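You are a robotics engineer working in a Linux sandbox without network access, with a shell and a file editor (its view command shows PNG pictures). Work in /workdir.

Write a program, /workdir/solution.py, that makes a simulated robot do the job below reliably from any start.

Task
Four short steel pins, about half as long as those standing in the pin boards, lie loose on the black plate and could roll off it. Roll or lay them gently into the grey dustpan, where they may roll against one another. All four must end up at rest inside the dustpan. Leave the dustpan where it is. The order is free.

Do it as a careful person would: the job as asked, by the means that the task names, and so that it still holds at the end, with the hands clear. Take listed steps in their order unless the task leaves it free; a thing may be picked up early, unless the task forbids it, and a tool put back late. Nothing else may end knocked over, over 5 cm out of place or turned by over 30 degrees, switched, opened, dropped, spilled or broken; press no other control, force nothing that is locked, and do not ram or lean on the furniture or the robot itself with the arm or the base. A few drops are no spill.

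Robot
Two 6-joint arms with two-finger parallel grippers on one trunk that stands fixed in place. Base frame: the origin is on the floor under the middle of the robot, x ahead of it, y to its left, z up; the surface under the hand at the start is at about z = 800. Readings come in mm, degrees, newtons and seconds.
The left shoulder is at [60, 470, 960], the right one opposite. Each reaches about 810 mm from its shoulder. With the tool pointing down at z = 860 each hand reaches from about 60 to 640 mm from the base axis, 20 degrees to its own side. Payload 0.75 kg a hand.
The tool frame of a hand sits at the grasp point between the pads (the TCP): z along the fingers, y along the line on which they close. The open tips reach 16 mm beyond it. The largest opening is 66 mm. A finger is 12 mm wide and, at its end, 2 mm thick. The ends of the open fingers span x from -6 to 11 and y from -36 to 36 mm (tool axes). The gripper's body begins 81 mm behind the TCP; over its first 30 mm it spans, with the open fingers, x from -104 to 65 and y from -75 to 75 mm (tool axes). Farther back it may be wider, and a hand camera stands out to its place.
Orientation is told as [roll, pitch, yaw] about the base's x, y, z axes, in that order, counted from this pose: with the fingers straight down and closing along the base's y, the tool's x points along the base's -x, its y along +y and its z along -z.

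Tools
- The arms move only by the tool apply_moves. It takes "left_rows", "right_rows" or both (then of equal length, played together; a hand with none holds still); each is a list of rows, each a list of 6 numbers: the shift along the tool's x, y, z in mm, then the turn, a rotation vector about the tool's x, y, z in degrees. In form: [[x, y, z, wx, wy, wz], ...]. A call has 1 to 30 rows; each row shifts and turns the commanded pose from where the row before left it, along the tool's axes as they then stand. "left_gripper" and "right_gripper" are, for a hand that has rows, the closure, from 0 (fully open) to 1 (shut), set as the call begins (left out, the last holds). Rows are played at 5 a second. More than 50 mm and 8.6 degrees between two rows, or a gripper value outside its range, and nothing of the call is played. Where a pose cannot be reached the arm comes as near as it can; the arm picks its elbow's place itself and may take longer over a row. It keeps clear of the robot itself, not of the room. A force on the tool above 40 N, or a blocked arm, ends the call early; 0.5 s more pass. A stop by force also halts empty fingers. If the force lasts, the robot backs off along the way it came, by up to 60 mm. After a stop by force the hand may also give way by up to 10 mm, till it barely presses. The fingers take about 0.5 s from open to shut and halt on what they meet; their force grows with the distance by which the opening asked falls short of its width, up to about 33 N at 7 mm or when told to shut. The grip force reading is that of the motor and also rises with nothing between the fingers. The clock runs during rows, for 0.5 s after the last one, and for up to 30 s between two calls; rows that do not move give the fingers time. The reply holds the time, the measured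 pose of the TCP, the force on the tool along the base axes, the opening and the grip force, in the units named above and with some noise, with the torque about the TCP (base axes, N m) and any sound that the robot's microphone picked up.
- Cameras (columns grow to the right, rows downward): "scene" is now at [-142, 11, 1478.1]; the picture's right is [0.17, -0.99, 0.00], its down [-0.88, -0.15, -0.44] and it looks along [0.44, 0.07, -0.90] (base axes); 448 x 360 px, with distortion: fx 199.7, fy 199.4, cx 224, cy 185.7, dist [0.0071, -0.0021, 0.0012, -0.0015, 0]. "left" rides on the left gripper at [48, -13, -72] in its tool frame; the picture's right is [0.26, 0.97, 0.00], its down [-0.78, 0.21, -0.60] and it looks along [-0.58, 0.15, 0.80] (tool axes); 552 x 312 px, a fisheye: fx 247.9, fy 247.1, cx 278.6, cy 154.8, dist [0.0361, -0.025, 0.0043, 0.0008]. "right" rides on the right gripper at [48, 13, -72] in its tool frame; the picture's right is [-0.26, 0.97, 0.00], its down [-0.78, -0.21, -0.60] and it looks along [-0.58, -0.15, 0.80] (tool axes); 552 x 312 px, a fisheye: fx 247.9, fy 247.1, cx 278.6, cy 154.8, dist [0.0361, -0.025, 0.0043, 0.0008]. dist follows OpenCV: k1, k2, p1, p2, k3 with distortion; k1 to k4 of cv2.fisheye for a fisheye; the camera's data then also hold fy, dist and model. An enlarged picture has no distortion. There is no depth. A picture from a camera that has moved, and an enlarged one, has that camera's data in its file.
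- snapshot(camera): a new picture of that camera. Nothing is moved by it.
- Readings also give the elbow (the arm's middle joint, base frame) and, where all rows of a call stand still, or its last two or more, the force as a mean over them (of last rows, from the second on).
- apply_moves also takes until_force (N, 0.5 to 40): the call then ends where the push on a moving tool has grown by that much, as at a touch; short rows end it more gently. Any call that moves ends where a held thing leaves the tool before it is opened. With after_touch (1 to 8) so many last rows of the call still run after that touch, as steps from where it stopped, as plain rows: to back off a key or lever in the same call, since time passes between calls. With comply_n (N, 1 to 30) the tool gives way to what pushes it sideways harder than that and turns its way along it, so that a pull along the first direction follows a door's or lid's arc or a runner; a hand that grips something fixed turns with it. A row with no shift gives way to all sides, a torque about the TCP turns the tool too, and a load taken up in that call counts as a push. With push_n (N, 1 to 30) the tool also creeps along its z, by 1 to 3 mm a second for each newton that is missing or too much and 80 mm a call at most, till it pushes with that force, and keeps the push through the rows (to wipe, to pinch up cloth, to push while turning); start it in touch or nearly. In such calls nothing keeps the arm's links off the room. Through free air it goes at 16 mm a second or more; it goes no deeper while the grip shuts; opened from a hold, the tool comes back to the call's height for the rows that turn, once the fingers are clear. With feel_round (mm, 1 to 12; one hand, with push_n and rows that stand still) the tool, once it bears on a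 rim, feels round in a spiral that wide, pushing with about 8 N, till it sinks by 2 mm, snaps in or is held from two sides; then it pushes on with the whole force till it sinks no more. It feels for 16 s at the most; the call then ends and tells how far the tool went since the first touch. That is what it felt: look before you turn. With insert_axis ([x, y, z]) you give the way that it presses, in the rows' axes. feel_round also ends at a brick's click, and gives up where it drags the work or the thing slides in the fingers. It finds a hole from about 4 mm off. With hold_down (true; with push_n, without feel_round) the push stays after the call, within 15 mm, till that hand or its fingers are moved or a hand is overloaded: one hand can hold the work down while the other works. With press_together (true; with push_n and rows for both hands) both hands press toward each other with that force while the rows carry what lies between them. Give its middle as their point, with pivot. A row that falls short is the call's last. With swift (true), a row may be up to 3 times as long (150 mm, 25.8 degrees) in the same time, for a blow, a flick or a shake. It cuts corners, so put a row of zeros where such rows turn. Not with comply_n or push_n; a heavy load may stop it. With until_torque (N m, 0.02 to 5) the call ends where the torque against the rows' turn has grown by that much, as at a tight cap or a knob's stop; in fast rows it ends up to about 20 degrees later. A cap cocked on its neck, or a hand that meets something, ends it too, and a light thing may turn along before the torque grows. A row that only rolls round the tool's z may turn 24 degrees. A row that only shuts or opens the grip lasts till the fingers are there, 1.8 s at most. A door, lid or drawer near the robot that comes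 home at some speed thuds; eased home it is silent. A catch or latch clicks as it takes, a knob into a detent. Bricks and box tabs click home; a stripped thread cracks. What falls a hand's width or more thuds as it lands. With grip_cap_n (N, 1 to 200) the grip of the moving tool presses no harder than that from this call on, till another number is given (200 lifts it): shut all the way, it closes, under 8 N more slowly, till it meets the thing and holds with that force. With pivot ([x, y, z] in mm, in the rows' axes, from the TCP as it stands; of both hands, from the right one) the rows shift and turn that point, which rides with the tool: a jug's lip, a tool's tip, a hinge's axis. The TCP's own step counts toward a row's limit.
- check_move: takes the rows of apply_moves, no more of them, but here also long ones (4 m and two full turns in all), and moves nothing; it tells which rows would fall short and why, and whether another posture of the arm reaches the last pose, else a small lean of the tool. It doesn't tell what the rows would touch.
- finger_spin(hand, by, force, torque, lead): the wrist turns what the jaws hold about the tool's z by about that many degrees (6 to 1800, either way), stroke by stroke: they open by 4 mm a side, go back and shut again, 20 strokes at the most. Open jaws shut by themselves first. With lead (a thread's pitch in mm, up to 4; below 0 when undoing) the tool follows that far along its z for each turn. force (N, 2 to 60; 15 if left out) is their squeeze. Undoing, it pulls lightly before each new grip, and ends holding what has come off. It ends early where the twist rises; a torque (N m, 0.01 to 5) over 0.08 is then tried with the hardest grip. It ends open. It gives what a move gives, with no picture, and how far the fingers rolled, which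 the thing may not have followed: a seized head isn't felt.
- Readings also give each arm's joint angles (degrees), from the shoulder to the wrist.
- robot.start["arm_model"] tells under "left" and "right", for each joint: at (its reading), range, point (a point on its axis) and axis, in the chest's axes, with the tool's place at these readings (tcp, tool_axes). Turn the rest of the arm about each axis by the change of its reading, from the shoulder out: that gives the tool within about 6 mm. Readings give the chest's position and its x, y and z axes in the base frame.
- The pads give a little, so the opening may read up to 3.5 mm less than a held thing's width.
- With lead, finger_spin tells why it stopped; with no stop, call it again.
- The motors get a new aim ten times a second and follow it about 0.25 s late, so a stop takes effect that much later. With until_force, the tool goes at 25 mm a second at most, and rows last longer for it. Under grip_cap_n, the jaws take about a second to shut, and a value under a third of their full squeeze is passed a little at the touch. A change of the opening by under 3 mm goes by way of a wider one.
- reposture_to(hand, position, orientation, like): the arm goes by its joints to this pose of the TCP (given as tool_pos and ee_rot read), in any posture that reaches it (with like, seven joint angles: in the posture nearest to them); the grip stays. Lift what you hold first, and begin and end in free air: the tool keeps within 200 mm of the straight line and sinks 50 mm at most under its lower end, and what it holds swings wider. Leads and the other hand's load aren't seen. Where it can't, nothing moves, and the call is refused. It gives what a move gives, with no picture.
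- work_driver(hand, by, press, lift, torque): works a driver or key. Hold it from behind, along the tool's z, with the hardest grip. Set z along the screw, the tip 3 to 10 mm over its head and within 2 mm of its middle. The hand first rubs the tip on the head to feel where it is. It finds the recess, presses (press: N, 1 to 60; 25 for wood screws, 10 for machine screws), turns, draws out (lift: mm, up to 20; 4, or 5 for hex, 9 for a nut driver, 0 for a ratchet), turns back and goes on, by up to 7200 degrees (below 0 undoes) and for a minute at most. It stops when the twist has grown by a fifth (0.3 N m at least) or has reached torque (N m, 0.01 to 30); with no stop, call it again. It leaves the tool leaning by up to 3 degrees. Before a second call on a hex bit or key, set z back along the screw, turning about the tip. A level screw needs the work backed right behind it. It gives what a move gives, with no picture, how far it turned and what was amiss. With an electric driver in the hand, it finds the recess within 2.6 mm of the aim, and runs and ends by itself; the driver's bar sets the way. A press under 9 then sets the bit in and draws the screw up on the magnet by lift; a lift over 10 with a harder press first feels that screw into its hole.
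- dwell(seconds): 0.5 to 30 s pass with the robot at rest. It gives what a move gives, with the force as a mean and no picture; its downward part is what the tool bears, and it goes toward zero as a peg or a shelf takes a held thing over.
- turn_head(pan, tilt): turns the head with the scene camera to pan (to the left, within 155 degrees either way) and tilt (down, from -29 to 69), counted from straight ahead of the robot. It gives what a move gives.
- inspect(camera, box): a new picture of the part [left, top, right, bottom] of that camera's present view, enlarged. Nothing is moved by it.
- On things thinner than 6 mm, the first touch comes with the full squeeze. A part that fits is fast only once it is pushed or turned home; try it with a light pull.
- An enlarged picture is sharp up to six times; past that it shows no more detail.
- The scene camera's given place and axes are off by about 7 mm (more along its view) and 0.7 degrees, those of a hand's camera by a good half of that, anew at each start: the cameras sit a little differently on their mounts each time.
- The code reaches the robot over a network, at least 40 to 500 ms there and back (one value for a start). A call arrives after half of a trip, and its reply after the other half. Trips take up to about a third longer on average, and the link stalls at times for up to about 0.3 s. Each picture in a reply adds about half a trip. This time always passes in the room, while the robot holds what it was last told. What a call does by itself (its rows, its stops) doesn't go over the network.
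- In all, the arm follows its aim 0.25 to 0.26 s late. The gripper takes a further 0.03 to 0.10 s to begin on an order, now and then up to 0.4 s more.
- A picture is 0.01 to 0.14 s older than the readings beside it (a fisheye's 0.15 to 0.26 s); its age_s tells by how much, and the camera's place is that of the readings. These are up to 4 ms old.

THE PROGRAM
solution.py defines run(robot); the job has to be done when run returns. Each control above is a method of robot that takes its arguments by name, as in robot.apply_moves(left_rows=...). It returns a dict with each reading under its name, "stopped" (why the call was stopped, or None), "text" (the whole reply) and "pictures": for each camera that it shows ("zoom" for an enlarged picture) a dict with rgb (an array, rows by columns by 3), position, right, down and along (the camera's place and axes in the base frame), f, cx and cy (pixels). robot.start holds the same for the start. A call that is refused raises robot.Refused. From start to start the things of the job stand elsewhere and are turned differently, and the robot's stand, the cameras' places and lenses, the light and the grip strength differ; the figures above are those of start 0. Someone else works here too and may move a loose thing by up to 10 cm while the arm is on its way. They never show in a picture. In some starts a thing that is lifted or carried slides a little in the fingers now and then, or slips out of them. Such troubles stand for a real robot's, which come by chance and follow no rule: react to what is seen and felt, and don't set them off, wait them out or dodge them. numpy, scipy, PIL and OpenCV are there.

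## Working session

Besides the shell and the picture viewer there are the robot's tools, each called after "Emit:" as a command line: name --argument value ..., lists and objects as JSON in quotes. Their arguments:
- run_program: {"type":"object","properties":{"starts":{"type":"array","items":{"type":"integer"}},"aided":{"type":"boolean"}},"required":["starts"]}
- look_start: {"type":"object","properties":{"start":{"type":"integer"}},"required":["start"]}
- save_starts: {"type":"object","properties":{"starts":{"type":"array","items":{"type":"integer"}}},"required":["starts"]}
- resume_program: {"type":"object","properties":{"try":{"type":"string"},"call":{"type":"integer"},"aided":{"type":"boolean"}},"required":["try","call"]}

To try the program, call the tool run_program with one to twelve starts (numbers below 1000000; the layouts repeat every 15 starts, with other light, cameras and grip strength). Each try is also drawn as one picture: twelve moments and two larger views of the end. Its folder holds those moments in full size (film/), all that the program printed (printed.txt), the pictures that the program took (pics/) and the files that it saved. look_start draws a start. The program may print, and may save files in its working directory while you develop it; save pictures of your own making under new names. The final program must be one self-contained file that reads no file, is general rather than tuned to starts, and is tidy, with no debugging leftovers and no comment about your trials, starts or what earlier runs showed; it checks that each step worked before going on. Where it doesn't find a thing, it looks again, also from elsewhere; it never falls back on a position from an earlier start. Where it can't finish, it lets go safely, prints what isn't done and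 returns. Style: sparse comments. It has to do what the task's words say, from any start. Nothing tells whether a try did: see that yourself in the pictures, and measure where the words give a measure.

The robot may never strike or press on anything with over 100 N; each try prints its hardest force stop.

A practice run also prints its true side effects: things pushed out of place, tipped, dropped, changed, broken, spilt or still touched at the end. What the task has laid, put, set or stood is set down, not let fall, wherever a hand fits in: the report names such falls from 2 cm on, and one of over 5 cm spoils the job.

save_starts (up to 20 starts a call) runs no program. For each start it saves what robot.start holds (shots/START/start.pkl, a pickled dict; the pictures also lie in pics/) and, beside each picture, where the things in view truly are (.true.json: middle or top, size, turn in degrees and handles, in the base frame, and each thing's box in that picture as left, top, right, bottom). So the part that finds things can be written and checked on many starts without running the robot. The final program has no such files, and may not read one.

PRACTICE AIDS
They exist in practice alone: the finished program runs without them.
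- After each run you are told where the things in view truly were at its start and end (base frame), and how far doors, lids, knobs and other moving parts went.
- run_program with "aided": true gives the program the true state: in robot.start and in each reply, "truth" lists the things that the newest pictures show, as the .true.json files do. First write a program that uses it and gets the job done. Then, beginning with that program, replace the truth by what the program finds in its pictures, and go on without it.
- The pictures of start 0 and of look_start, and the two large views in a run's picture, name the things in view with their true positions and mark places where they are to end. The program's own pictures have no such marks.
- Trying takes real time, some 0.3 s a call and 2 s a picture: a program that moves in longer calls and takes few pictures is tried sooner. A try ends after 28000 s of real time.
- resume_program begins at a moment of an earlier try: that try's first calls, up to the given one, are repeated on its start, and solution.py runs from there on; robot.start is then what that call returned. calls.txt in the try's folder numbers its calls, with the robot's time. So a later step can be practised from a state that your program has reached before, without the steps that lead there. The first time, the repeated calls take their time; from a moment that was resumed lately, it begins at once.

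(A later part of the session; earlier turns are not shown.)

```bash
cd /workdir; cat src/35_find.py src/40_hand.py
```

```text
def plate_grid(z, step):
    xs, ys = (np.arange(*limits, step) for limits in WORK_AREA)
    return np.stack([*np.meshgrid(xs, ys, indexing="ij"), np.full((len(xs), len(ys)), z)], axis=-1)


def top_view(views, z, step):
    """The work area as seen straight from above at height z: its grid and its log brightness."""
    grid = plate_grid(z, step)
    return grid, mean_seen(np.array([view.at(grid) for view in views]), axis=0)


def match_turned(image, step, radius, weights, yaws):
    """Correlate an image with the template weights(u, v, yaw); the best score and its yaw."""
    span = np.arange(-(radius // step), radius // step + 1) * step
    x, y = np.meshgrid(span, span, indexing="ij")
    image = np.nan_to_num(image).astype(np.float32)
    best, best_yaw = np.full(image.shape, -np.inf, np.float32), np.zeros(image.shape)
    for yaw in yaws:
        c, s, _ = heading(yaw)
        kernel = weights(c * x + s * y, c * y - s * x, yaw).astype(np.float32)
        score = cv2.filter2D(image, -1, kernel / np.abs(kernel).sum(), borderType=cv2.BORDER_CONSTANT)
        best_yaw[score > best] = yaw
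        best = np.maximum(best, score)
    return best, best_yaw


def pan_guesses(views):
    """The likeliest rough poses of the dustpan."""
    def template(u, v, yaw):
        eye = to_local([*np.mean(WORK_AREA, axis=1), yaw], views[0].position)
        shade = pan_shade(eye, np.dstack([u, v, 0 * u]))
        bright = np.isin(shade, (-1, 2)).astype(np.uint8)
        inner, outer = cv2.erode(bright, np.ones((7, 7))), cv2.dilate(bright, np.ones((7, 7)))
        return np.select([inner > 0, bright > 0, outer > 0], [0.3, 1, -1], 0)

    grid, level = top_view(views, PLATE_Z, 6)
    bright = np.clip((level - np.nanpercentile(level, 35) - 0.4) / 0.5, 0, 1) - 0.5
    score, yaws = match_turned(bright, 6, 260, template, range(0, 360, 6))
    for _ in range(3):
        at = np.unravel_index(score.argmax(), score.shape)
        score[np.linalg.norm(grid - grid[at], axis=-1) < 60] = -np.inf
        yield np.array([*grid[at][:2], wrap(yaws[at])])


def pin_template(u, v, _):
    body = (np.abs(u) < 74) & (np.abs(v) < 8)
    flanks = (np.abs(u) < 74) & (np.abs(v) > 11) & (np.abs(v) < 17)
    ends = (np.abs(u) > 84) & (np.abs(u) < 100) & (np.abs(v) < 11)
    return 1.0 * body - 1.0 * flanks - 0.7 * ends


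def pin_probes():
    """Rows of place along a pin, offset across it, reach of the end's rim, and weight (+ on the pin)."""
    rows = [(s, t, 0, w) for s in np.linspace(PIN_BUTT + 8, PIN_SHOULDER - 3, 21)
            for t, w in ((0, 1), (5, 1), (8.5, 1), (12.5, -1.5), (15, -1))]
    rows += [(PIN_BUTT + d, t, 4, np.sign(d) * 2) for d in (-9, -6, -3, 3, 6) for t in (0, 4)]
    rows += [(PIN_SHOULDER + d, 8.5, 7, -np.sign(d) * 2) for d in (-5, -2, 2, 5, 8, 11)]
    rows += [(PIN_TIP + d, t, 5, -np.sign(d) * 2) for d in (-10, -6, -3, 3, 6) for t in (0, 3)]
    return np.array(sorted({(s, sign * t, rim, w) for s, t, rim, w in rows for sign in (1, -1)}))


PIN_PROBES = pin_probes()


def pin_points(eye, centres, axes):
    """The probes of pins with these centres and axes, laid out square to the view from eye."""
    s, t, rim, _ = PIN_PROBES.T
    along = ((centres - eye) * axes).sum(axis=1, keepdims=True)
    normal = np.cross(axes, centres - eye)
    distance = np.linalg.norm(normal, axis=1, keepdims=True)
    s = s + np.sign(s) * rim * np.abs(along + s) / distance
    return centres[:, None] + s[..., None] * axes[:, None] + t[:, None] * (normal / distance)[:, None]


def pin_match(view, metal, centres, axes):
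    """Probe by probe, how well pins at these places agree with the picture (-1 to 1, NaN if hidden)."""
    return (2 * metal(view.at(pin_points(view.position, centres, axes))) - 1) * np.sign(PIN_PROBES[:, 3])


def lying(poses, height=PIN_R):
    poses = np.atleast_2d(poses)
    return np.c_[poses[:, :2], np.full(len(poses), PLATE_Z + height)], heading(poses[:, 2])


def climb(score, start, steps, first):
    """Maximise score (of many rows at once) on ever finer grids; the first has these counts a side."""
    best, steps = np.array(start, float), np.array(steps, float)
    for counts in (first, *[[2] * len(first)] * 3):
        rows = best + steps * np.array(list(itertools.product(*(range(-n, n + 1) for n in counts))))
        best = rows[np.argmax(score(rows) - 2e-4 * np.abs((rows - start) / steps).sum(axis=1))]
        steps = steps / 2
    return best


def fit_pin(view, metal, pose, counts, height=PIN_R):
    """Fit a lying pin near pose. Returns its pose, its score (up to 1) and the share in sight."""
    frame = turn([0, 0, pose[2]]).T
    weights = np.abs(PIN_PROBES[:, 3]) / np.abs(PIN_PROBES[:, 3]).sum()

    def rate(moves):
        agree = pin_match(view, metal, *lying(pose + moves @ frame, height))
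        return np.nan_to_num(agree) @ weights, np.isfinite(agree) @ weights

    def mean_agreement(moves):
        score, seen = rate(moves)
        return score / (seen + 0.1)

    move = climb(mean_agreement, np.zeros(3), (4, 3, 2), counts)
    return pose + move @ frame, *np.ravel(rate(move[None]))


def brighter_than(plate):
    return lambda level: np.clip((level - plate - 0.15) / 0.35, 0, 1)


def pin_ends(pose, height=PIN_R):
    return to_base(pose, [[PIN_BUTT + 5, 0, height], [PIN_TIP - 5, 0, height]])


def hide_pan(view, pan):
    view.hide(to_base(pan, np.vstack([face for face, _ in PAN_FACES])), 1)
    box = np.array(list(itertools.product((-1, 1), repeat=3))) * HANDLE_R
    view.hide(to_base(pan, np.vstack([HANDLE[0] + box, HANDLE[1] + box])), 1)


def pin_candidates(view):
    """Scores and poses of what may be pins on the plate; the dustpan must be masked in the view."""
    grid, level = top_view([view], PLATE_Z + PIN_R, 2.5)
    metal = brighter_than(np.nanmedian(level))
    match, yaws = match_turned(metal(level) - 0.5, 2.5, 102, pin_template, range(0, 180, 4))
    for _ in range(10):
        at = np.unravel_index(match.argmax(), match.shape)
        if match[at] < 0.2:
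            return
        fits = [fit_pin(view, metal, np.array([*grid[at][:2], yaws[at] + flip]), (4, 1, 1)) for flip in (0, 180)]
        pose, score, _ = max(fits, key=lambda fit: fit[1])
        match[segment_distance(grid, *pin_ends(pose)) < 16] = -np.inf
        yield score, pose


def distinct_pins(candidates):
    """The candidates' poses, best first, without those that overlap a better one."""
    pins = []
    for _, pose in sorted(candidates, key=lambda candidate: -candidate[0]):
        spine = line(*pin_ends(pose), 10)
        if all(segment_distance(spine, *pin_ends(other)).min() > 14 for other in pins):
            pins.append(pose)
    return pins


def refind_pin(view, pose, height):
    """A pin's pose in a close view, or None if it does not lie near pose."""
    around = [(s, t, PIN_R) for s in range(-80, 121, 10) for t in range(-90, 91, 6)]
    levels = view.at(to_base(pose, around))
    if np.isfinite(levels).sum() < 20:
        return None
    pose, score, seen = fit_pin(view, brighter_than(np.nanpercentile(levels, 40)), pose, (6, 6, 3), height)
    return pose if seen > 0.3 and score > 0.5 * seen else None


# Cross sections of a finger: z, its x range, and its inner and outer face beyond the opening.
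FINGER = np.array([[16, -2.3, 7.7, 0, 1.6], [-37, -23, 18, 6, 25.6], [-51, -28, 28, 6, 26], [-76, -21, 21, 6, 26]])
BODY_CORNERS = np.array([*itertools.product((-20, 20), (-75, -40, 40, 75), (-76,)),
                         *itertools.product((66,), (-24, 0, 24), (-70, -92)),
                         *itertools.product((-104,), (-21, 21), (-95,))], float)


def finger_corners(opening, side, sections=FINGER):
    return np.array([(x, side * (opening / 2 + y), s[0]) for s in sections for x in s[1:3] for y in s[3:5]])


def finger_sections(zs):
    return np.array([[np.interp(-z, -FINGER[:, 0], column) for column in FINGER.T] for z in zs])


def finger_outline(eye, opening):
    """Points on the silhouette of both fingertips as seen from eye, and their inner neighbours."""
    points, beside = [], []
    for side in (1, -1):
        corners = finger_corners(opening, side, finger_sections([TIP_Z, -20]))
        ahead = unit(corners.mean(axis=0) - eye)
        flat = ((corners - eye) / ((corners - eye) @ ahead)[:, None])[:, :2]
        ring = cv2.convexHull(flat.astype(np.float32), returnPoints=False).ravel()
        for a, b in zip(corners[ring], corners[np.roll(ring, 1)]):
            if max(a[2], b[2]) > 0:
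                run = line(a, b, 1.0)
                aside = unit(np.cross(a - eye, b - eye))
                points.append(run)
                beside.append(run + aside * np.sign((corners.mean(axis=0) - a) @ aside))
    return np.vstack(points), np.vstack(beside)


@lru_cache
def hand_points(opening):
    """Points on the fingers and on the hand's body, in the tool frame."""
    sections = finger_sections(np.r_[TIP_Z, 13, np.arange(10, -76, -6)])
    fingers = [(x, side * (opening / 2 + y), z) for z, x0, x1, *ys in sections
               for x in (x0, (x0 + x1) / 2, x1) for y in ys for side in (1, -1)]
    rail = itertools.product((-20, 0, 20), range(-75, 76, 10), (-76,))
    top = itertools.product((-35, 35), range(-75, 76, 10), (-97,))
    camera = itertools.product((44, 55, 66), (-24, -12, 0, 12, 24), (-70, -92))
    spare = itertools.product((-104, -82, -60), (-21, -7, 7, 21), (-95, -118, -140))
    return np.array(fingers), np.array([*rail, *top, *camera, *spare], float)


def tool_axes(pose):
    return Rotation.from_euler("ZXY", pose[..., 3:] * [1, 1, -1], degrees=True).as_matrix() @ DOWN_POSE


def on_tool(pose, points):
    return points @ tool_axes(pose).T + pose[:3]


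def shifted(pose, shift):
    return pose + np.r_[shift, 0, 0, 0]


def backed_off(pose, distance):
    """The pose drawn back from a pin, square to it and along the fingers."""
    return shifted(pose, distance * turn([0, 0, pose[3]]) @ turn([pose[4], 0, 0]) @ UP)


def moved_with(pose, old, new):
    """Where a pin's or a hand's pose goes when it moves along with a thing from old to new."""
    x, y, _ = to_base(new, to_local(old, [*pose[:2], 0]))
    moved = np.r_[x, y, pose[2:]]
    moved[2 if len(pose) == 3 else 3] += wrap(new[2] - old[2])
    return moved


def between(a, b, step):
    n = int(np.ceil(max(np.linalg.norm(b[:3] - a[:3]) / step, np.linalg.norm(b[3:] - a[3:]) / 6, 1)))
    return np.linspace(a, b, n + 1)[1:]
```

```bash
cd /workdir; cat src/50_arm.py
```

```text
SLACK = np.array([0.0, 1, 0, 0, 0, 0])  # each joint's sense of motion in which it keeps up with its command


class Arm:
    """One arm. Its poses are true ones: the readings, corrected by what its camera has seen."""

    def __init__(self, robot, hand):
        self.robot, self.hand = robot, hand
        start, model = robot.start, robot.start["arm_model"][hand]
        chest, origin = np.array(start["chest axes"]), np.array(start["chest position"])
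        self.used = np.linalg.norm(model["axis"], axis=1) > 0.5
        self.zero = np.array(model["at"])[self.used]
        self.joint_points = np.array(model["point"])[self.used] @ chest + origin
        self.joint_axes = unit(np.array(model["axis"])[self.used] @ chest)
        self.zero_tcp = np.array(model["tcp"]) @ chest + origin
        self.zero_axes = Rotation.from_matrix((np.array(model["tool_axes"]) @ chest).T).as_matrix()
        self.shoulder = self.joint_points[1]
        self.rest = np.array([190.0, 430 * SIDE[hand], 1060, 0, 0, 0])
        camera = View(start["pictures"][hand])
        self.mount = (camera.position - self.zero_tcp) @ self.zero_axes
        self.mount_axes = self.zero_axes.T @ camera.axes
        self.mount_error, self.origin = np.zeros(3), np.zeros(3)
        self.joint_error, self.sense = np.zeros(6), np.zeros(6)
        self.read(start)
        self.command = self.forward(self.joints)[:2]

    def read(self, reply):
        angles = Rotation.from_euler("xyz", reply[f"{self.hand}_ee_rot"], degrees=True)
        joints = np.array(reply[f"{self.hand}_joint angles"])[self.used]
        self.joints = self.solve(reply[f"{self.hand}_tool_pos"], angles.as_matrix() @ DOWN_POSE, joints)
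        self.opening = reply[f"{self.hand}_grip_width"]

    def forward(self, joints):
        """The TCP, the tool's axes and the Jacobian at these joint angles."""
        spin, shift, axes, points = np.eye(3), np.zeros(3), [], []
        for axis, point, angle in zip(self.joint_axes, self.joint_points, joints - self.zero):
            axes.append(spin @ axis)
            points.append(spin @ point + shift)
            spin = spin @ turn(axis * angle)
            shift = points[-1] - spin @ point
        tcp = spin @ self.zero_tcp + shift
        return tcp, spin @ self.zero_axes, np.hstack([np.cross(axes, tcp - np.array(points)), axes]).T

    def solve(self, position, axes, joints):
        scale = np.repeat([1, WRIST], 3)
        for _ in range(40):
            tcp, now, jacobian = self.forward(joints)
            error = scale * np.r_[position - tcp, cv2.Rodrigues(axes @ now.T)[0].ravel()]
            if np.linalg.norm(error) < 0.05:
                break
            jacobian *= scale[:, None]
            change = np.linalg.solve(jacobian.T @ jacobian + 50 * np.eye(6), jacobian.T @ error)
            joints = joints + np.degrees(change) * min(1, 0.3 / np.abs(change).max())
        return joints

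    def lag(self, joints, sense):
        """How far friction and sag leave the joints behind their command."""
        reach = np.linalg.norm(self.forward(joints)[0][:2] - self.shoulder[:2])
        friction = np.array([0.15, 0.3 + 0.0014 * reach, 0.35, 0.1, 0.2, 0.15])
        return friction * (sense - SLACK)

    def unwound(self, yaw):
        """The same yaw, counted from the middle of the wrist's range."""
        ahead = -35 * SIDE[self.hand]
        return wrap(yaw - ahead) + ahead

    def stretch(self, poses):
        """The distance from the shoulder to the wrist."""
        return np.linalg.norm(poses[..., :3] - WRIST * tool_axes(poses)[..., 2] - self.shoulder, axis=-1)

    def strain(self, poses):
        """A cost for stretching, leaning and twisting; infinite out of reach."""
        stretch = self.stretch(poses)
        twist = np.abs(poses[..., 3] - bearing(poses[..., :3] - self.shoulder))
        over = np.maximum(stretch - EASY_STRETCH, 0)
        cost = (over / 10) ** 2 + (over / 18) ** 4 + (poses[..., 4] / 12) ** 2 + (twist / 70) ** 4
        return np.where((stretch < MOST_STRETCH) & (stretch > 200) & (twist < 150), cost, np.inf)

    @property
    def pose(self):
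        position, axes, _ = self.forward(self.joints + self.joint_error)
        yaw, roll, pitch = Rotation.from_matrix(axes @ DOWN_POSE).as_euler("ZXY", degrees=True)
        return np.array([*position + self.origin, self.unwound(yaw), roll, -pitch])

    @property
    def holding(self):
        return 2 * PIN_R - 3.5 < self.opening < 2 * PIN_R + 1

    def move(self, *targets, step=30, **settings):
        """Go through these poses, leading each joint by its friction."""
        joints, commands = self.joints, []
        offset = self.solve(*self.command, joints) - joints - self.lag(joints, self.sense)
        for a, b in zip([self.pose, *targets], targets):
            for pose in between(a, b, step):
                before = joints
                joints = self.solve(pose[:3] - self.origin, tool_axes(pose), joints + self.joint_error) - self.joint_error
                self.sense = np.clip(self.sense + 10 * (joints - before), -1, 1)
                commands.append(self.forward(joints + offset + self.lag(joints, self.sense))[:2])
        self.play([row for command in commands for row in self.rows_to(*command)] + [[0] * 6], **settings)

    def settle(self, target, tolerance=2.0):
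        for _ in range(3):
            if np.linalg.norm(self.pose[:3] - target[:3]) > tolerance:
                self.move(target, step=10)

    def touch_down(self, target):
        """Go down gently, to the target or a touch. Friction must first settle on the way down."""
        self.move(shifted(target, 18 * UP), step=4)
        for _ in range(2):
            if self.pose[2] > target[2] + 10:
                with suppress(Stopped):
                    self.move(target, step=2, until_force=7)

    def rows_to(self, position, axes):
        shift, now = position - self.command[0], self.command[1]
        spin = turn_vector(now.T @ axes)
        n = int(max(np.linalg.norm(shift) / 48, np.linalg.norm(spin) / 8.2)) + 1
        self.command = position, axes
        return [np.r_[shift / n @ now @ turn(spin * i / n), spin / n].tolist() for i in range(n)]

    def play(self, rows, opening=None, **settings):
        if opening is not None:
            settings[f"{self.hand}_gripper"] = float(1 - opening / FULL_OPENING)
        for i in range(0, len(rows), 30):
            reply = self.robot.apply_moves(**{f"{self.hand}_rows": rows[i:i + 30]}, **settings)
            self.read(reply)
            if reply["stopped"] or "out of reach" in reply["text"]:
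                self.command, self.sense = self.forward(self.joints)[:2], SLACK
                raise Stopped(reply["stopped"] or f"the {self.hand} arm is out of reach")

    def grip(self, opening):
        self.play([[0] * 6] * 3, opening)

    def picture(self):
        return View(self.robot.snapshot(camera=self.hand)["pictures"][self.hand])

    def place_camera(self, view):
        """Give a view of this hand's camera its true place, and mask the fingers in it."""
        pose = self.pose
        view.position = on_tool(pose, self.mount + self.mount_error)
        view.axes = tool_axes(pose) @ self.mount_axes
        sections = finger_sections(np.linspace(TIP_Z, -70, 10))
        for side, i in itertools.product((1, -1), range(len(sections) - 1)):
            view.hide(on_tool(pose, finger_corners(self.opening, side, sections[i:i + 2])), 4)
        return view

    def look(self):
        return self.place_camera(self.picture())

    def find_mount(self, view):
        """Find where the camera sits from the fingertips, which must show against something bright."""
        def place(error, points):
            return view.pixels((points - self.mount - error) @ self.mount_axes)

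        nominal = np.zeros(3)
        points, beside = finger_outline(self.mount, self.opening)
        pixels = place(nominal, points)
        slid = slide_outline(view, pixels, unit(place(nominal, beside) - pixels), 24, [0])
        start = least_squares(lambda x: np.r_[(place(x, points) - slid).ravel() / 15, x / 3], nominal).x
        error, share, _ = fit_outline(view, lambda x: finger_outline(self.mount + x, self.opening), place,
                                      nominal, np.full(3, 3.0), (8, 5, 3, 2), start, least_step=0.2)
        if share > 0.6:
            self.mount_error = error
        return share > 0.6

    def correct(self, error):
        """Take a seen error of the hand's pose (shift, turn) into the joints' errors."""
        jacobian = self.forward(self.joints)[2] * np.repeat([np.radians(1), 1], 3)[:, None]
        noise = np.diag(np.square([1.2, 1.2, 0.4, 0.08, 0.08, 0.12]))
        self.joint_error += jacobian.T @ np.linalg.solve(jacobian @ jacobian.T + noise, error)

    def sight_pan(self, view, pan, spread):
        """The dustpan's pose as this hand sees it, or None. It also corrects the hand's pose."""
        before = self.pose[:3]
        fit, share, count = fit_pan(view, pan, np.array(spread), 45, (-5, 0, 5), before)
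        if share < 0.55 or count < 40:
            return None
        twist = pan[2] - fit[2] if abs(pan[2] - fit[2]) < 10 else 0
        self.correct([0, 0, *fit[3:], twist])
        centre = self.pose[:3] + turn([0, 0, twist]) @ (to_base(fit, [0, 0, 0]) - before)
        return np.array([*centre[:2], fit[2] + twist])
```

```bash
cd /workdir; cat src/60_plan.py
```

```text
# `hold` is the pin in the hand: the hand's pitch, the pin's centre of mass in the tool frame,
# and whether its tip points along the hand's yaw (1) or against it (-1).
Hold = namedtuple("Hold", "pitch centre sign")
Grasp = namedtuple("Grasp", "cost pose opening hold")
Lay = namedtuple("Lay", "cost pose push")
Task = namedtuple("Task", "cost arm pin grasp taker relay")
RELEASE_OPENING, TIP_GAP = 29.0, 3.0
PITCH_COSTS = {pitch: (pitch / 17) ** 2 for pitch in (0, 10, 18, 26, 33)}
RELAY_COST = 45.0
CLEARANCE = 20.0
MAP_STEP = 3


def options(**choices):
    return SimpleNamespace(**dict(zip(choices, np.array(list(itertools.product(*choices.values())), float).T)))


def cheapest(costs, surcharge):
    """The index and sum of the least cost plus surcharge(index), which is never negative."""
    best, least = None, np.inf
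    for i in np.argsort(costs):
        if costs[i] >= least:
            break
        total = costs[i] + surcharge(i)
        if total < least:
            best, least = i, total
    return best, least


def shortfall(gap, least, wanted):
    return np.inf if gap < least else (3 * max(wanted - gap, 0) / (wanted - least)) ** 2


def pan_gap(pan, points):
    """The least distance of points from the dustpan's walls, comb and handle."""
    local = to_local(pan, points)
    u, v, z = local[:, 0], np.abs(local[:, 1]), local[:, 2]
    top = np.interp(u, [PAN_KNEE, PAN_NOSE], [PAN_WALL, 3])
    side = [np.maximum(PAN_BACK - u, u - PAN_LIP), np.abs(v - PAN_HALF + 1.5) - 1.5, z - top]
    back = [np.maximum(PAN_BACK - u, u - PAN_COMB), v - PAN_HALF, z - PAN_WALL]
    walls = np.linalg.norm(np.maximum([side, back], 0), axis=1).min()
    local[:, 2] = np.maximum(z, HANDLE[:, 2].mean())
    return min(walls, segment_distance(local, *HANDLE).min() - HANDLE_R)


def in_pan(pan, pin):
    u, v, _ = to_local(pan, to_base(pin, [0, 0, 0]))
    return PAN_BACK < u < PAN_NOSE and abs(v) < PAN_HALF


def ground(pan, pin):
    return PAN_FLOOR if in_pan(pan, pin) else 0.0


def pins_gap(pan, pins, points):
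    spines = (pin_ends(pin, ground(pan, pin) + PIN_R) for pin in pins)
    return min((segment_distance(points, *ends).min() - PIN_R for ends in spines), default=np.inf)


def tip_depth(axes, opening):
    """How far the lowest corner of the fingertips lies below the TCP."""
    ups = axes[..., 2, :]
    return -TIP_Z * ups[..., 2] - np.minimum(*(x * ups[..., 0] for x in FINGER[0, 1:3])) \
        + (opening / 2 + FINGER[0, 4]) * np.abs(ups[..., 1])


def hold_at(pose, pin, height):
    """The hold on a pin that fingers at this pose have pulled into their middle."""
    centre = (to_base(pin, [0, 0, height]) - pose[:3]) @ tool_axes(pose)
    return Hold(pose[5], centre * [1, 0, 1], np.sign(heading(pose[3]) @ heading(pin[2])))


def held_pin(pose, hold):
    """Points along the axis of the held pin."""
    return on_tool(pose, hold.centre) + np.outer(np.linspace(PIN_BUTT, PIN_TIP, 22) * hold.sign, heading(pose[3]))


def plan_grasp(arm, pan, pin, others, pitch):
    """The best way for this arm to grasp a pin at this pitch, or None."""
    o = options(flip=(0, 180), roll=(0, -10, 10, -20, 20), along=(0, -10, 10, -20, 20),
                near=(11, 6, 2, -2), far=(11, 6, 2, -2))
    opening = 2 * PIN_R + o.near + o.far
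    poses = np.c_[np.zeros((len(o.flip), 3)), arm.unwound(pin[2] + o.flip), o.roll, np.full(len(o.flip), pitch)]
    axes = tool_axes(poses)
    floor = ground(pan, pin)
    aim = np.c_[np.full(len(poses), FINGER[0, 1:3].mean()), (o.near - o.far) / 2, np.zeros(len(poses))]
    poses[:, :3] = to_base(pin, np.outer(o.along, [1, 0, 0]) + (floor + PIN_R) * UP) - np.einsum("nij,nj->ni", axes, aim)
    poses[:, :3] += axes[:, :, 2] * ((PLATE_Z + floor + tip_depth(axes, opening) - poses[:, 2]) / axes[:, 2, 2])[:, None]
    costs = (arm.strain(poses) + PITCH_COSTS[pitch] + (o.along / 7) ** 2 + (o.roll / 9) ** 2
             + ((11 - o.near) / 5) ** 2 + ((11 - o.far) / 5) ** 2)
    costs[opening < 2 * PIN_R + 4] = np.inf

    def surcharge(i):
        fingers, body = (on_tool(poses[i], points) for points in hand_points(opening[i]))
        tips = fingers[fingers[:, 2] < PLATE_Z + floor + PIN_R] * [1, 1, 0] + (PLATE_Z + floor + PIN_R) * UP
        return (shortfall(pan_gap(pan, np.vstack([fingers, body])), 2.5, 10)
                + shortfall(min(body[:, 2].min() - PLATE_Z, pins_gap(pan, [pin, *others], body)), 4, 10)
                + shortfall(pins_gap(pan, others, tips), -5, 5))

    i, cost = cheapest(costs, surcharge)
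    return None if i is None else Grasp(cost, poses[i], opening[i], hold_at(poses[i], pin, floor + PIN_R))


def lay_poses(arm, hold, middles, yaws, rolls, floor):
    """Hand poses that bring the held pin's middle down to these places."""
    poses = np.c_[middles, arm.unwound(yaws), rolls, np.full(len(middles), hold.pitch)]
    axes = tool_axes(poses)
    poses[:, :3] += (floor + PIN_R) * UP - axes @ hold.centre - hold.sign * (PIN_BUTT + PIN_TIP) / 2 * heading(yaws)
    poses[:, 2] = np.maximum(poses[:, 2], PLATE_Z + floor + tip_depth(axes, RELEASE_OPENING) + TIP_GAP)
    return poses


def plan_lay(arm, hold, pan, laid, to_come):
    """The best place in the dustpan, in front of the pins there, that leaves room for those to come."""
    o = options(u=range(-40, 61, 5), v=(0, -14, 14), flip=(90, -90), skew=(0, -8, 8), roll=range(-24, 25, 6))
    poses = lay_poses(arm, hold, to_base(pan, np.c_[o.u, o.v, 0 * o.u]), pan[2] + o.flip + o.skew, o.roll, PAN_FLOOR)
    spines = [to_local(pan, line(*pin_ends(pin), 10)) for pin in laid]
    front = np.full(len(poses), -np.inf)
    for spine in spines:
        slope = np.tan(np.radians(o.skew))[:, None]
        front = np.maximum(front, (spine[:, 0] + (spine[:, 1] - o.v[:, None]) * slope).max(axis=1))
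    push = np.maximum(front + LAY_PITCH - o.u, 0)
    entries = poses + np.c_[np.outer(push, heading(pan[2])) + CLEARANCE * UP, np.zeros((len(poses), 3))]
    costs = (np.maximum(arm.strain(poses), arm.strain(entries)) + (o.v / 14) ** 2 + (o.skew / 4) ** 2 + (push / 22) ** 2 + (o.u + 40) / 40
             + np.maximum(o.u - LAST_SLOT + LAY_PITCH * to_come, 0) / 12 + (np.maximum(o.u - LAST_SLOT, 0) / 6) ** 2)
    costs[(o.u < PAN_BACK + 38 + 24 * len(laid)) | (o.u + np.abs(o.skew) * 1.5 > 60) | (push > 45)] = np.inf
    fingers, body = hand_points(RELEASE_OPENING)

    def surcharge(i):
        hand = on_tool(poses[i], np.vstack([fingers, body]))
        return (shortfall(pan_gap(pan, hand), 5, 12)
                + shortfall(pins_gap(pan, laid, hand[len(fingers):]), 4, 10))

    i, cost = cheapest(costs, surcharge)
    return None if i is None else Lay(cost, poses[i], (entries[i] - poses[i])[:3] * [1, 1, 0])


def plan_set_down(arm, hold, pan, others, area, takers):
    """The best free spot in this area of the plate from which one of the takers can pick the pin up."""
    o = options(x=np.arange(*area[0], 20), y=np.arange(*area[1], 20), yaw=range(-180, 180, 15), roll=(0, -12, 12))
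    poses = lay_poses(arm, hold, np.c_[o.x, o.y, np.full(len(o.x), PLATE_Z)], o.yaw, o.roll, 0)
    taking = [taker.strain(np.c_[poses[:, :3], o.yaw + flip, np.outer(np.ones(len(poses)), [roll, pitch])])
              + PITCH_COSTS[pitch] for taker, flip, roll, pitch
              in itertools.product(takers, (0, 180), (0, -10, 10), (10, 26))]
    # A pin that lies along x cannot roll toward the plate's near edge.
    costs = arm.strain(poses) + np.min(taking, axis=0) + 4 * heading(o.yaw)[:, 1] ** 2 + ((o.x - area[0][0]) / 80) ** 2
    costs[clear_height(terrain(pan, others), hold, poses) > poses[:, 2] + CLEARANCE + 1] = np.inf
    points = np.vstack(hand_points(2 * PIN_R + 22))

    def surcharge(i):
        space = np.vstack([on_tool(poses[i], points), held_pin(poses[i], hold)])
        return shortfall(min(pan_gap(pan, space), pins_gap(pan, others, space)), 22, 45)

    i, cost = cheapest(costs, surcharge)
    return None if i is None else Lay(cost, poses[i], np.zeros(3))


def widened(heights, radius):
    width = 2 * round(radius / MAP_STEP) + 1
    return cv2.dilate(heights, cv2.getStructuringElement(cv2.MORPH_ELLIPSE, (width, width)))


def terrain(pan, pins):
    """A map of how high things stand on the plate, each widened by a pin's radius and a margin."""
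    grid = plate_grid(PLATE_Z + PIN_R, MAP_STEP)
    local = to_local(pan, grid)
    u, v = local[..., 0], np.abs(local[..., 1])
    walls = np.where((v > PAN_HALF - 4) | (u < PAN_COMB), np.interp(u, [PAN_KNEE, PAN_NOSE], [PAN_WALL, 5]), 5)
    heights = walls * ((u > PAN_BACK - 2) & (u < PAN_LIP) & (v < PAN_HALF + 2))
    heights[(u > HANDLE[1, 0] - HANDLE_R) & (u < HANDLE[0, 0]) & (v < HANDLE_R)] = HANDLE[1, 2] + HANDLE_R
    for pin in pins:
        heights = np.maximum(heights, (segment_distance(grid, *pin_ends(pin)) < PIN_R) * (ground(pan, pin) + 2 * PIN_R))
    return widened(heights, PIN_R + 10)


def clear_height(heights, hold, poses):
    """For each pose, the TCP height at which the hand and its pin pass over the terrain."""
    level = np.array([0, 0, 0, 0, 0, hold.pitch])
    spine = held_pin(level, hold)[2:-1:2] @ tool_axes(level)
    points = np.vstack([spine, BODY_CORNERS]) @ tool_axes(poses).swapaxes(1, 2)
    points[:, :len(spine), 2] -= PIN_R
    cells = np.round((points[..., :2] + poses[:, None, :2] - np.min(WORK_AREA, axis=1)) / MAP_STEP).astype(int)
    below = heights[tuple(np.clip(cells, 0, np.array(heights.shape) - 1).transpose(2, 0, 1))]
    return PLATE_Z + CLEARANCE + (below - points[..., 2]).max(axis=1)


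def cheapest_path(rates, lengths, first, last):
    """The flat indices of the cheapest way through a lattice, whose border is kept out of."""
    rates = np.pad(rates[1:-1, 1:-1, 1:-1], 1, constant_values=np.inf)
    index = np.arange(rates.size).reshape(rates.shape)
    moves = [move for move in itertools.product((-1, 0, 1), repeat=3) if move > (0, 0, 0)]
    ends = np.ravel([np.roll(index, move, (0, 1, 2)) for move in moves])
    starts = np.tile(index.ravel(), len(moves))
    costs = (rates.flat[starts] + rates.flat[ends]) * np.repeat(np.linalg.norm(moves * lengths, axis=1), rates.size)
    _, onward = dijkstra(csr_matrix((costs, (starts, ends))), directed=False, indices=last, return_predecessors=True)
    path = [first]
    while onward[path[-1]] >= 0:
        path.append(onward[path[-1]])
    return path


def plan_route(arm, hold, start, goal, heights, nearest_x):
    """Poses that carry a pin low over the plate, round what is tall, to just above the goal."""
    ends, steps = np.array([start, goal])[:, [0, 1, 3]], np.array([15, 15, 10])
    x, y, yaw = np.meshgrid(*(np.arange(a, b, step) for a, b, step in
                              zip(ends.min(axis=0) - (150, 180, 50), ends.max(axis=0) + (120, 180, 50), steps)),
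                            indexing="ij")
    poses = np.tile([0, 0, PLATE_Z + 50, 0, 0, hold.pitch], (x.size, 1))
    poses[:, [0, 1, 3]] = np.c_[x.ravel(), y.ravel(), yaw.ravel()]
    rolls = np.arange(-24, 25, 8)
    strains = np.array([arm.strain(poses + [0, 0, 0, 0, roll, 0]) for roll in rolls])
    poses[:, 4] = np.where(np.isfinite(strains).any(axis=0), rolls[strains.argmin(axis=0)], goal[4])
    rise = clear_height(widened(heights, 6), hold, poses)
    rise -= rise.min()
    rates = (1 + (rise / 12) ** 2 + (rise / 19) ** 4 + np.minimum(strains.min(axis=0), 2000)
             + (np.maximum(nearest_x - poses[:, 0], 0) / 2) ** 2)
    first, last = (np.linalg.norm((poses[:, [0, 1, 3]] - end) / steps, axis=1).argmin() for end in ends)
    route = np.vstack([start, poses[cheapest_path(rates.reshape(x.shape), steps * [1, 1, 1.5], first, last)], goal])
    for _ in range(3):
        route[1:-1] = (route[:-2] + 2 * route[1:-1] + route[2:]) / 4
    along = np.r_[0, np.cumsum(np.linalg.norm(np.diff(route[:, [0, 1, 3]], axis=0) * [1, 1, 1.5], axis=1))]
    ramps = 0.7 * np.maximum(np.abs(along - along[:, None]) - 10, 0)
    route[:, 2] = (clear_height(heights, hold, route) - ramps).max(axis=1)
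    return route


def plan_task(arms, pan, loose, laid, area):
    """Which pin to take next, with which arm, and whether it goes by way of the plate to another grasp."""
    def cost_of(plan):
        return plan.cost if plan else np.inf

    def lay_cost(arm, hold):
        return cost_of(plan_lay(arm, hold, pan, laid, max(PIN_COUNT - len(laid) - 1, 0)))

    ease = {arm: min(cost + lay_cost(arm, Hold(pitch, np.array([3, 0, 8]), 1))
                     for pitch, cost in PITCH_COSTS.items()) for arm in arms}
    taker = min(arms, key=ease.get)
    tasks = []
    for pin in loose:
        others = [other for other in loose + laid if other is not pin]
        grasps = [(arm, plan_grasp(arm, pan, pin, others, pitch)) for arm in arms for pitch in PITCH_COSTS]
        ways = [Task(grasp.cost + (RELAY_COST + ease[taker] if relay else 0), arm, pin, grasp, taker if relay else arm, relay)
                for arm, grasp in grasps if grasp for relay in (False, True)]

        def surcharge(i):
            _, arm, _, grasp, _, relay = ways[i]
            return cost_of(plan_set_down(arm, grasp.hold, pan, laid, area, [taker])) if relay else lay_cost(arm, grasp.hold)

        best, cost = cheapest([way.cost for way in ways], surcharge)
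        if best is not None:
            tasks.append(ways[best]._replace(cost=cost + np.linalg.norm(pin[:2] - pan[:2]) / 10))
    # The arm on the handle's side goes first, as the rear places are the nearer ones for it.
    return min(tasks, key=lambda t: (t.relay, to_local(pan, t.taker.shoulder)[0], t.cost), default=None)
```

```bash
cd /workdir; cat src/70_job.py; cat dev/wrap.py dev/mk.sh dev/ed.py dev/t.sh
```

```text
class Job:
    def __init__(self, robot):
        self.robot = robot
        self.arms = [Arm(robot, hand) for hand in SIDE]
        self.overview = self.pan = self.area = None
        self.shift = None
        self.loose, self.laid = [], []
        self.hold = None

    def park(self, arm):
        if np.linalg.norm(arm.pose[:3] - arm.rest[:3]) < 40:
            return
        if arm.pose[2] < PLATE_Z + 40:
            arm.move(backed_off(arm.pose, 30), step=8)
        if arm.pose[2] < PLATE_Z + 90:
            back = tool_axes(arm.pose)[:, 2]
            arm.move(shifted(arm.pose, back * (PLATE_Z + 110 - arm.pose[2]) / back[2]), step=15)
        if arm.pose[2] < PLATE_Z + 90:
            raise Setback(f"the {arm.hand} hand did not rise")
        arm.move(arm.rest, step=35)

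    def zoom(self, centre, width):
        x, y = self.overview.project(np.array(centre))
        box = [round(edge) for edge in (x - width / 2, y - 0.4 * width, x + width / 2, y + 0.4 * width)]
        return View(self.robot.inspect(camera="scene", box=box)["pictures"]["zoom"])

    def survey(self):
        """Find the dustpan and the pins with the head's camera."""
        if self.overview is None:
            self.robot.turn_head(pan=0, tilt=50)
            self.overview = View(self.robot.snapshot(camera="scene")["pictures"]["scene"])
        views = [self.zoom([430, y, PLATE_Z], 160) for y in (240, -240)]
        for guess in pan_guesses(views):
            close = self.zoom(to_base(guess, [0, 0, 0]), 110)
            fit, share, count = fit_pan(close, guess, np.array([30, 30, 10, 8, 0.5, 0.5]), 25, range(-6, 7, 3))
            if share > 0.7 and count > 100:
                break
        else:
            raise Setback("the dustpan is not in sight")
        shift = np.zeros(3) if self.shift is None else self.shift
        for view in (*views, close):
            view.position += shift + fit[3] * UP
            view.axes = turn([*fit[4:], 0]) @ view.axes
        pan = fit[:3] + shift
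        self.laid = [moved_with(pin, self.pan, pan) for pin in self.laid]
        self.pan = pan
        for view in views:
            hide_pan(view, pan)
        self.loose = distinct_pins(c for view in views for c in pin_candidates(view) if c[0] > 0.68)

    def calibrate(self, arm):
        """Hold the fingertips in front of the dustpan and learn the errors of arm and camera."""
        centre = to_base(self.pan, [0, 0, 180])
        yaw = arm.unwound(bearing(centre - arm.shoulder))
        for pitch, aside in itertools.product((15, 22, 29), (0, 20, -20)):
            back = 175 * np.tan(np.radians(29 + pitch))
            pose = np.r_[centre - back * heading(yaw) + aside * heading(yaw + 90), yaw, 0, pitch]
            if arm.stretch(pose) < 570:
                arm.move(pose, opening=30, step=40)
                view = arm.picture()
                if arm.find_mount(view):
                    pan = arm.sight_pan(arm.place_camera(view), self.pan, (15, 15, 5, 6, 4, 4))
                    if pan is not None:
                        return pan - self.pan
        raise Setback(f"the {arm.hand} hand cannot make out the dustpan")

    def pick(self, arm, pin, grasp):
        pose, expected = grasp.pose, pin
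        height = ground(self.pan, pin) + PIN_R

        def follow(lengthwise, rise=0):
            """Aim anew by the hand's camera. From close by it cannot judge the pin's length."""
            seen = refind_pin(arm.look(), pin, height + rise)
            if seen is None or np.linalg.norm(seen[:2] - expected[:2]) > 28:
                raise Setback("the pin is no longer where it was")
            if not lengthwise:
                seen[:2] -= heading(seen[2])[:2] * (heading(seen[2])[:2] @ (seen - pin)[:2])
            return seen, moved_with(pose, pin, seen)

        def aside():
            return abs((arm.pose[:3] - pose[:3]) @ tool_axes(pose)[:, 1])

        arm.move(backed_off(pose, 85), opening=grasp.opening, step=35)
        pin, pose = follow(True)
        for _ in range(4):
            arm.move(backed_off(pose, 32), step=15)
            pin, pose = follow(False)
            if aside() < 2.5:
                break
        # Fingertips that bear on the ground jam as they close: feel for it, then stand just clear.
        arm.touch_down(shifted(pose, -5 * UP))
        error = arm.pose[2] - pose[2]
        if error > 7:
            raise Setback("the fingers did not come down around the pin")
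        for _ in range(4):
            if not 1.2 < arm.pose[2] - pose[2] - error < 6:
                arm.move(shifted(pose, (error + TIP_GAP) * UP), step=4)
        pin, pose = follow(False, error)
        if aside() > 9:
            raise Setback("the pin is not between the fingers")
        with suppress(Stopped):
            arm.grip(0)
        if not arm.holding:
            arm.grip(grasp.opening)
            raise Setback("the fingers did not close on the pin")
        self.hold = hold_at(arm.pose, pin, height + error)

    def carry(self, arm, lay):
        heights = terrain(self.pan, self.loose + self.laid)
        route = plan_route(arm, self.hold, arm.pose, shifted(lay.pose, lay.push), heights, self.area[0][0] - 12)
        arm.move(route[0], step=7)
        arm.settle(route[0], 6)
        arm.move(*route[1:], step=16)
        if not arm.holding:
            raise Setback("the pin has left the fingers")

    def put_down(self, arm, pose, push):
        """Lower the pin, roll those behind it back by push, and let go. Returns the pin's pose."""
        entry = shifted(pose, push)
        arm.settle(shifted(entry, (arm.pose[2] - entry[2]) * UP), 4)
        arm.move(shifted(entry, 6 * UP), step=5)
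        if push.any():
            arm.move(shifted(pose, 6 * UP), step=4)
        for _ in range(2):
            if arm.pose[2] > pose[2] + 2.5:
                arm.move(pose, step=3)
        if arm.pose[2] > pose[2] + 8:
            raise Setback("the pin does not come down")
        pose, hold = arm.pose, self.hold
        if not arm.holding:
            raise Setback("the pin has left the fingers")
        arm.grip(RELEASE_OPENING)
        self.hold = None
        return np.array([*on_tool(pose, hold.centre)[:2], bearing(hold.sign * heading(pose[3]))])

    def lay_in_pan(self, arm):
        lay = plan_lay(arm, self.hold, self.pan, self.laid, max(PIN_COUNT - len(self.laid) - 1, 0))
        if lay is None:
            raise Setback("there is no place for the pin within reach")
        self.carry(arm, lay)
        pin = self.put_down(arm, lay.pose, lay.push)
        front = to_local(self.pan, to_base(pin, [0, 0, 0]))[0] - LAY_PITCH
        for other in reversed(self.laid):
            u = to_local(self.pan, to_base(other, [0, 0, 0]))[0]
            other += min(front - u, 0) * heading(self.pan[2])
            front = min(u, front) - 2 * PIN_R
        self.laid.append(pin)

    def set_aside(self, arm, takers):
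        lay = plan_set_down(arm, self.hold, self.pan, self.loose + self.laid, self.area, takers)
        if lay is None:
            raise Setback("there is no free spot on the plate within reach")
        self.carry(arm, lay)
        self.put_down(arm, lay.pose, lay.push)

    def step(self):
        """One round of looking and acting. True once all pins are seen in the dustpan."""
        for arm in self.arms:
            if arm.holding and self.hold:
                self.set_aside(arm, self.arms)
            self.park(arm)
        self.survey()
        if self.shift is None:
            shifts = []
            for arm in self.arms:
                shifts.append(self.calibrate(arm))
                self.park(arm)
            self.shift = np.mean(shifts, axis=0) * [1, 1, 0]
            for arm, shift in zip(self.arms, shifts):
                arm.origin = (self.shift - shift) * [1, 1, 0]
            return False
        if self.area is None:
            x, y, _ = np.transpose(self.loose)
            self.area = (np.median(x) + 5, np.median(x) + 130), (y.min(), y.max())
        if not self.loose:
            return True
        task = plan_task(self.arms, self.pan, self.loose, self.laid, self.area)
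        if task is None:
            raise Setback("no pin can be grasped")
        self.loose = [pin for pin in self.loose if pin is not task.pin]
        self.pick(task.arm, task.pin, task.grasp)
        for tries_left in (2, 1, 0):
            try:
                self.set_aside(task.arm, [task.taker]) if task.relay else self.lay_in_pan(task.arm)
                return False
            except Stopped:
                if not (tries_left and task.arm.holding):
                    raise


def run(robot):
    job = Job(robot)
    for _ in range(16):
        try:
            if job.step():
                print("All four pins lie in the dustpan.")
                return
        except (Setback, robot.Refused) as trouble:
            print(f"Looking again: {trouble}.")
    print("Not done.")


# ---- development wrapper
import pickle, traceback
np.set_printoptions(suppress=True, linewidth=220, precision=1)
_run = run
LOG = []; TR = {}; NOTES = []
class Proxy:
    def __init__(s, r): s.r = r; s.start = r.start; s.Refused = r.Refused; LOG.append(('start', None, r.start)); TR['t'] = 0; TR['truth'] = r.start.get('truth', [])
    def __getattr__(s, n):
        def f(**k):
            r = getattr(s.r, n)(**k); LOG.append((n, k, r)); TR['t'] = r.get('time', TR['t'])
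            if r.get('truth'): TR['truth'] = r['truth']
            return r
        return f
def truth():
    return _truth().replace(' t90', '').replace(' a0)', ')').replace(' a-0)', ')')
def _truth():
    T = TR['truth']; P = [t for t in T if 'top' in t and t['name'] == 'dustpan']
    if not P: return 'no pan'
    pan = np.array([*P[0]['top'][:2], P[0]['yaw']]); out = f'pan{pan}'
    for t in T:
        if t['name'].startswith('short'):
            c = np.array(t['centre']); l = to_local(pan, c)
            out += f" in({l[0]:.0f},{l[1]:.0f},{l[2]:.0f} a{wrap(t['yaw']-pan[2],180):.0f} t{t['tilt']})" if abs(l[0]) < 135 and abs(l[1]) < 125 else f" ({c[0]:.0f},{c[1]:.0f},{l[2]:.0f} a{t['yaw']+90:.0f} t{t['tilt']})"
    return out
_print = print; FILE = []
def say(*a):
    if not FILE: FILE.append(open('trace.txt', 'w'))
    _print(f"[{len(LOG)-1} {TR['t']:.0f}s]", *a, file=FILE[0], flush=True)
def print(*a):
    say('>>>', *a)
    if TR.get('last') != a: _print(f"[{len(LOG)-1}]", *a)
    TR['last'] = a
def hook(obj, name, after):
    f = getattr(obj, name) if not isinstance(obj, dict) else obj[name]
    def g(*a, **k):
        r = f(*a, **k); after(r, *a, **k); return r
    if isinstance(obj, dict): obj[name] = g
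    else: setattr(obj, name, g)
def note(kind, **k): NOTES.append(dict(kind=kind, call=len(LOG) - 1, truth=TR['truth'], **k))
def after_move(r, a, *t, **k):
    F = LOG[-1][2][a.hand + '_wrist_force']; note('move', hand=a.hand, target=t[-1], pose=a.pose, F=F, stretch=a.stretch(a.pose), w=a.opening)
    say('   move', a.hand[0], t[-1], 'err', a.pose - t[-1], f'F{np.linalg.norm(F):.0f} Fz{F[2]:.0f} w{a.opening}', truth() if a.holding and a.pose[2] < 835 else '')
hook(Arm, 'move', after_move)
_play = Arm.play
def play(a, rows, *x, **k):
    try: _play(a, rows, *x, **k)
    except Stopped as e:
        r = LOG[-1][2]; say('   STOP', str(e)[:110], a.pose, 'F', r[a.hand + '_wrist_force'], f'st{a.stretch(a.pose):.0f}', truth()); note('stop', hand=a.hand, pose=a.pose, why=str(e), until=k.get('until_force')); raise
Arm.play = play
hook(Arm, 'grip', lambda r, a, o: (say('   grip', o, a.opening, truth()), note('grip', hand=a.hand, pose=a.pose, o=o, w=a.opening)))
hook(Arm, 'sight_pan', lambda r, a, v, p, s: (say('   sight', r, 'exp', p, 'jerr', a.joint_error), note('sight', hand=a.hand, view=(v.position, v.axes), pan=r)))
hook(Arm, 'look', lambda r, a: note('look', hand=a.hand, view=(r.position, r.axes), pose=a.pose, w=a.opening, mount=a.mount + a.mount_error))
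hook(globals(), 'refind_pin', lambda r, v, p, *_: say('   refind', r, 'exp', p))
hook(globals(), 'plan_task', lambda t, *a: t and say('TASK', t.arm.hand, t.pin, f'cost{t.cost:.0f}', 'relay' if t.relay else '', t.grasp.pose, t.grasp.opening))
hook(Job, 'survey', lambda r, j, *a: (say('SURVEY', j.pan, 'loose', *j.loose, 'laid', *[np.r_[to_local(j.pan, to_base(p, [6.5, 0, 0]))[:2], wrap(p[2] - j.pan[2] - 90, 180)] for p in j.laid], '\n      truth', truth()), note('survey', pan=j.pan, loose=j.loose, laid=[p.copy() for p in j.laid], shift=j.shift)))
hook(Job, 'pick', lambda r, j, *a: (say('PICKED', j.hold.centre, truth()), note('picked', hold=tuple(j.hold))))
def after_carry(r, j, a, lay):
    q = held_pin(a.pose, j.hold).mean(axis=0); say('CARRIED believed', to_local(j.pan, q), truth()); note('carried', mid=q, pan=j.pan, hand=a.hand, pose=a.pose, stretch=a.stretch(a.pose), hold=tuple(j.hold))
hook(Job, 'carry', after_carry)
def run(robot):
    try: _run(Proxy(robot))
    except Exception: traceback.print_exc(); print(traceback.format_exc())
    print('END', truth(), 'maxF', round(max(np.linalg.norm(n['F']) for n in NOTES if n['kind'] == 'move')))
    for n, k, r in LOG:
        for p in r.get('pictures', {}).values(): p['rgb'] = cv2.imencode('.png', p['rgb'])[1]
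    pickle.dump((LOG, NOTES), open('trace.pkl', 'wb'))
#!/bin/bash
cd /workdir; if [ "$1" = final ]; then cat src/*.py > solution.py; else cat src/*.py dev/wrap.py $2 > solution.py; fi; python3 -c "import solution"
def sub(f,a,b,n=1):
    f='/workdir/src/'+[x for x in __import__('os').listdir('/workdir/src') if x.startswith(str(f))][0] if isinstance(f,int) else f
    s=open(f).read(); assert a in s,(f,a); open(f,'w').write(s.replace(a,b,n))
def between(f,a,b,new):
    f='/workdir/src/'+[x for x in __import__('os').listdir('/workdir/src') if x.startswith(str(f))][0] if isinstance(f,int) else f
    s=open(f).read(); i=s.index(a); j=s.index(b,i+1) if b else len(s); open(f,'w').write(s[:i]+new+s[j:])
#!/bin/bash
# t.sh run start from to : trace lines by call number
awk -v a=$3 -v b=$4 '{ if (match($0,/^\[[0-9]+/)) n=substr($0,2,RLENGTH-1)+0; if (n>=a && n<=b) print }' /workdir/runs/$1_start$2/trace.txt | sed 's/the commanded pose.*measured one//; s/stopped in row/row/; s/the force on the tool changed by as much as was asked; the commanded pose now [a-z ]*/touch /; s/  */ /g' | cut -c1-${5:-210}
```

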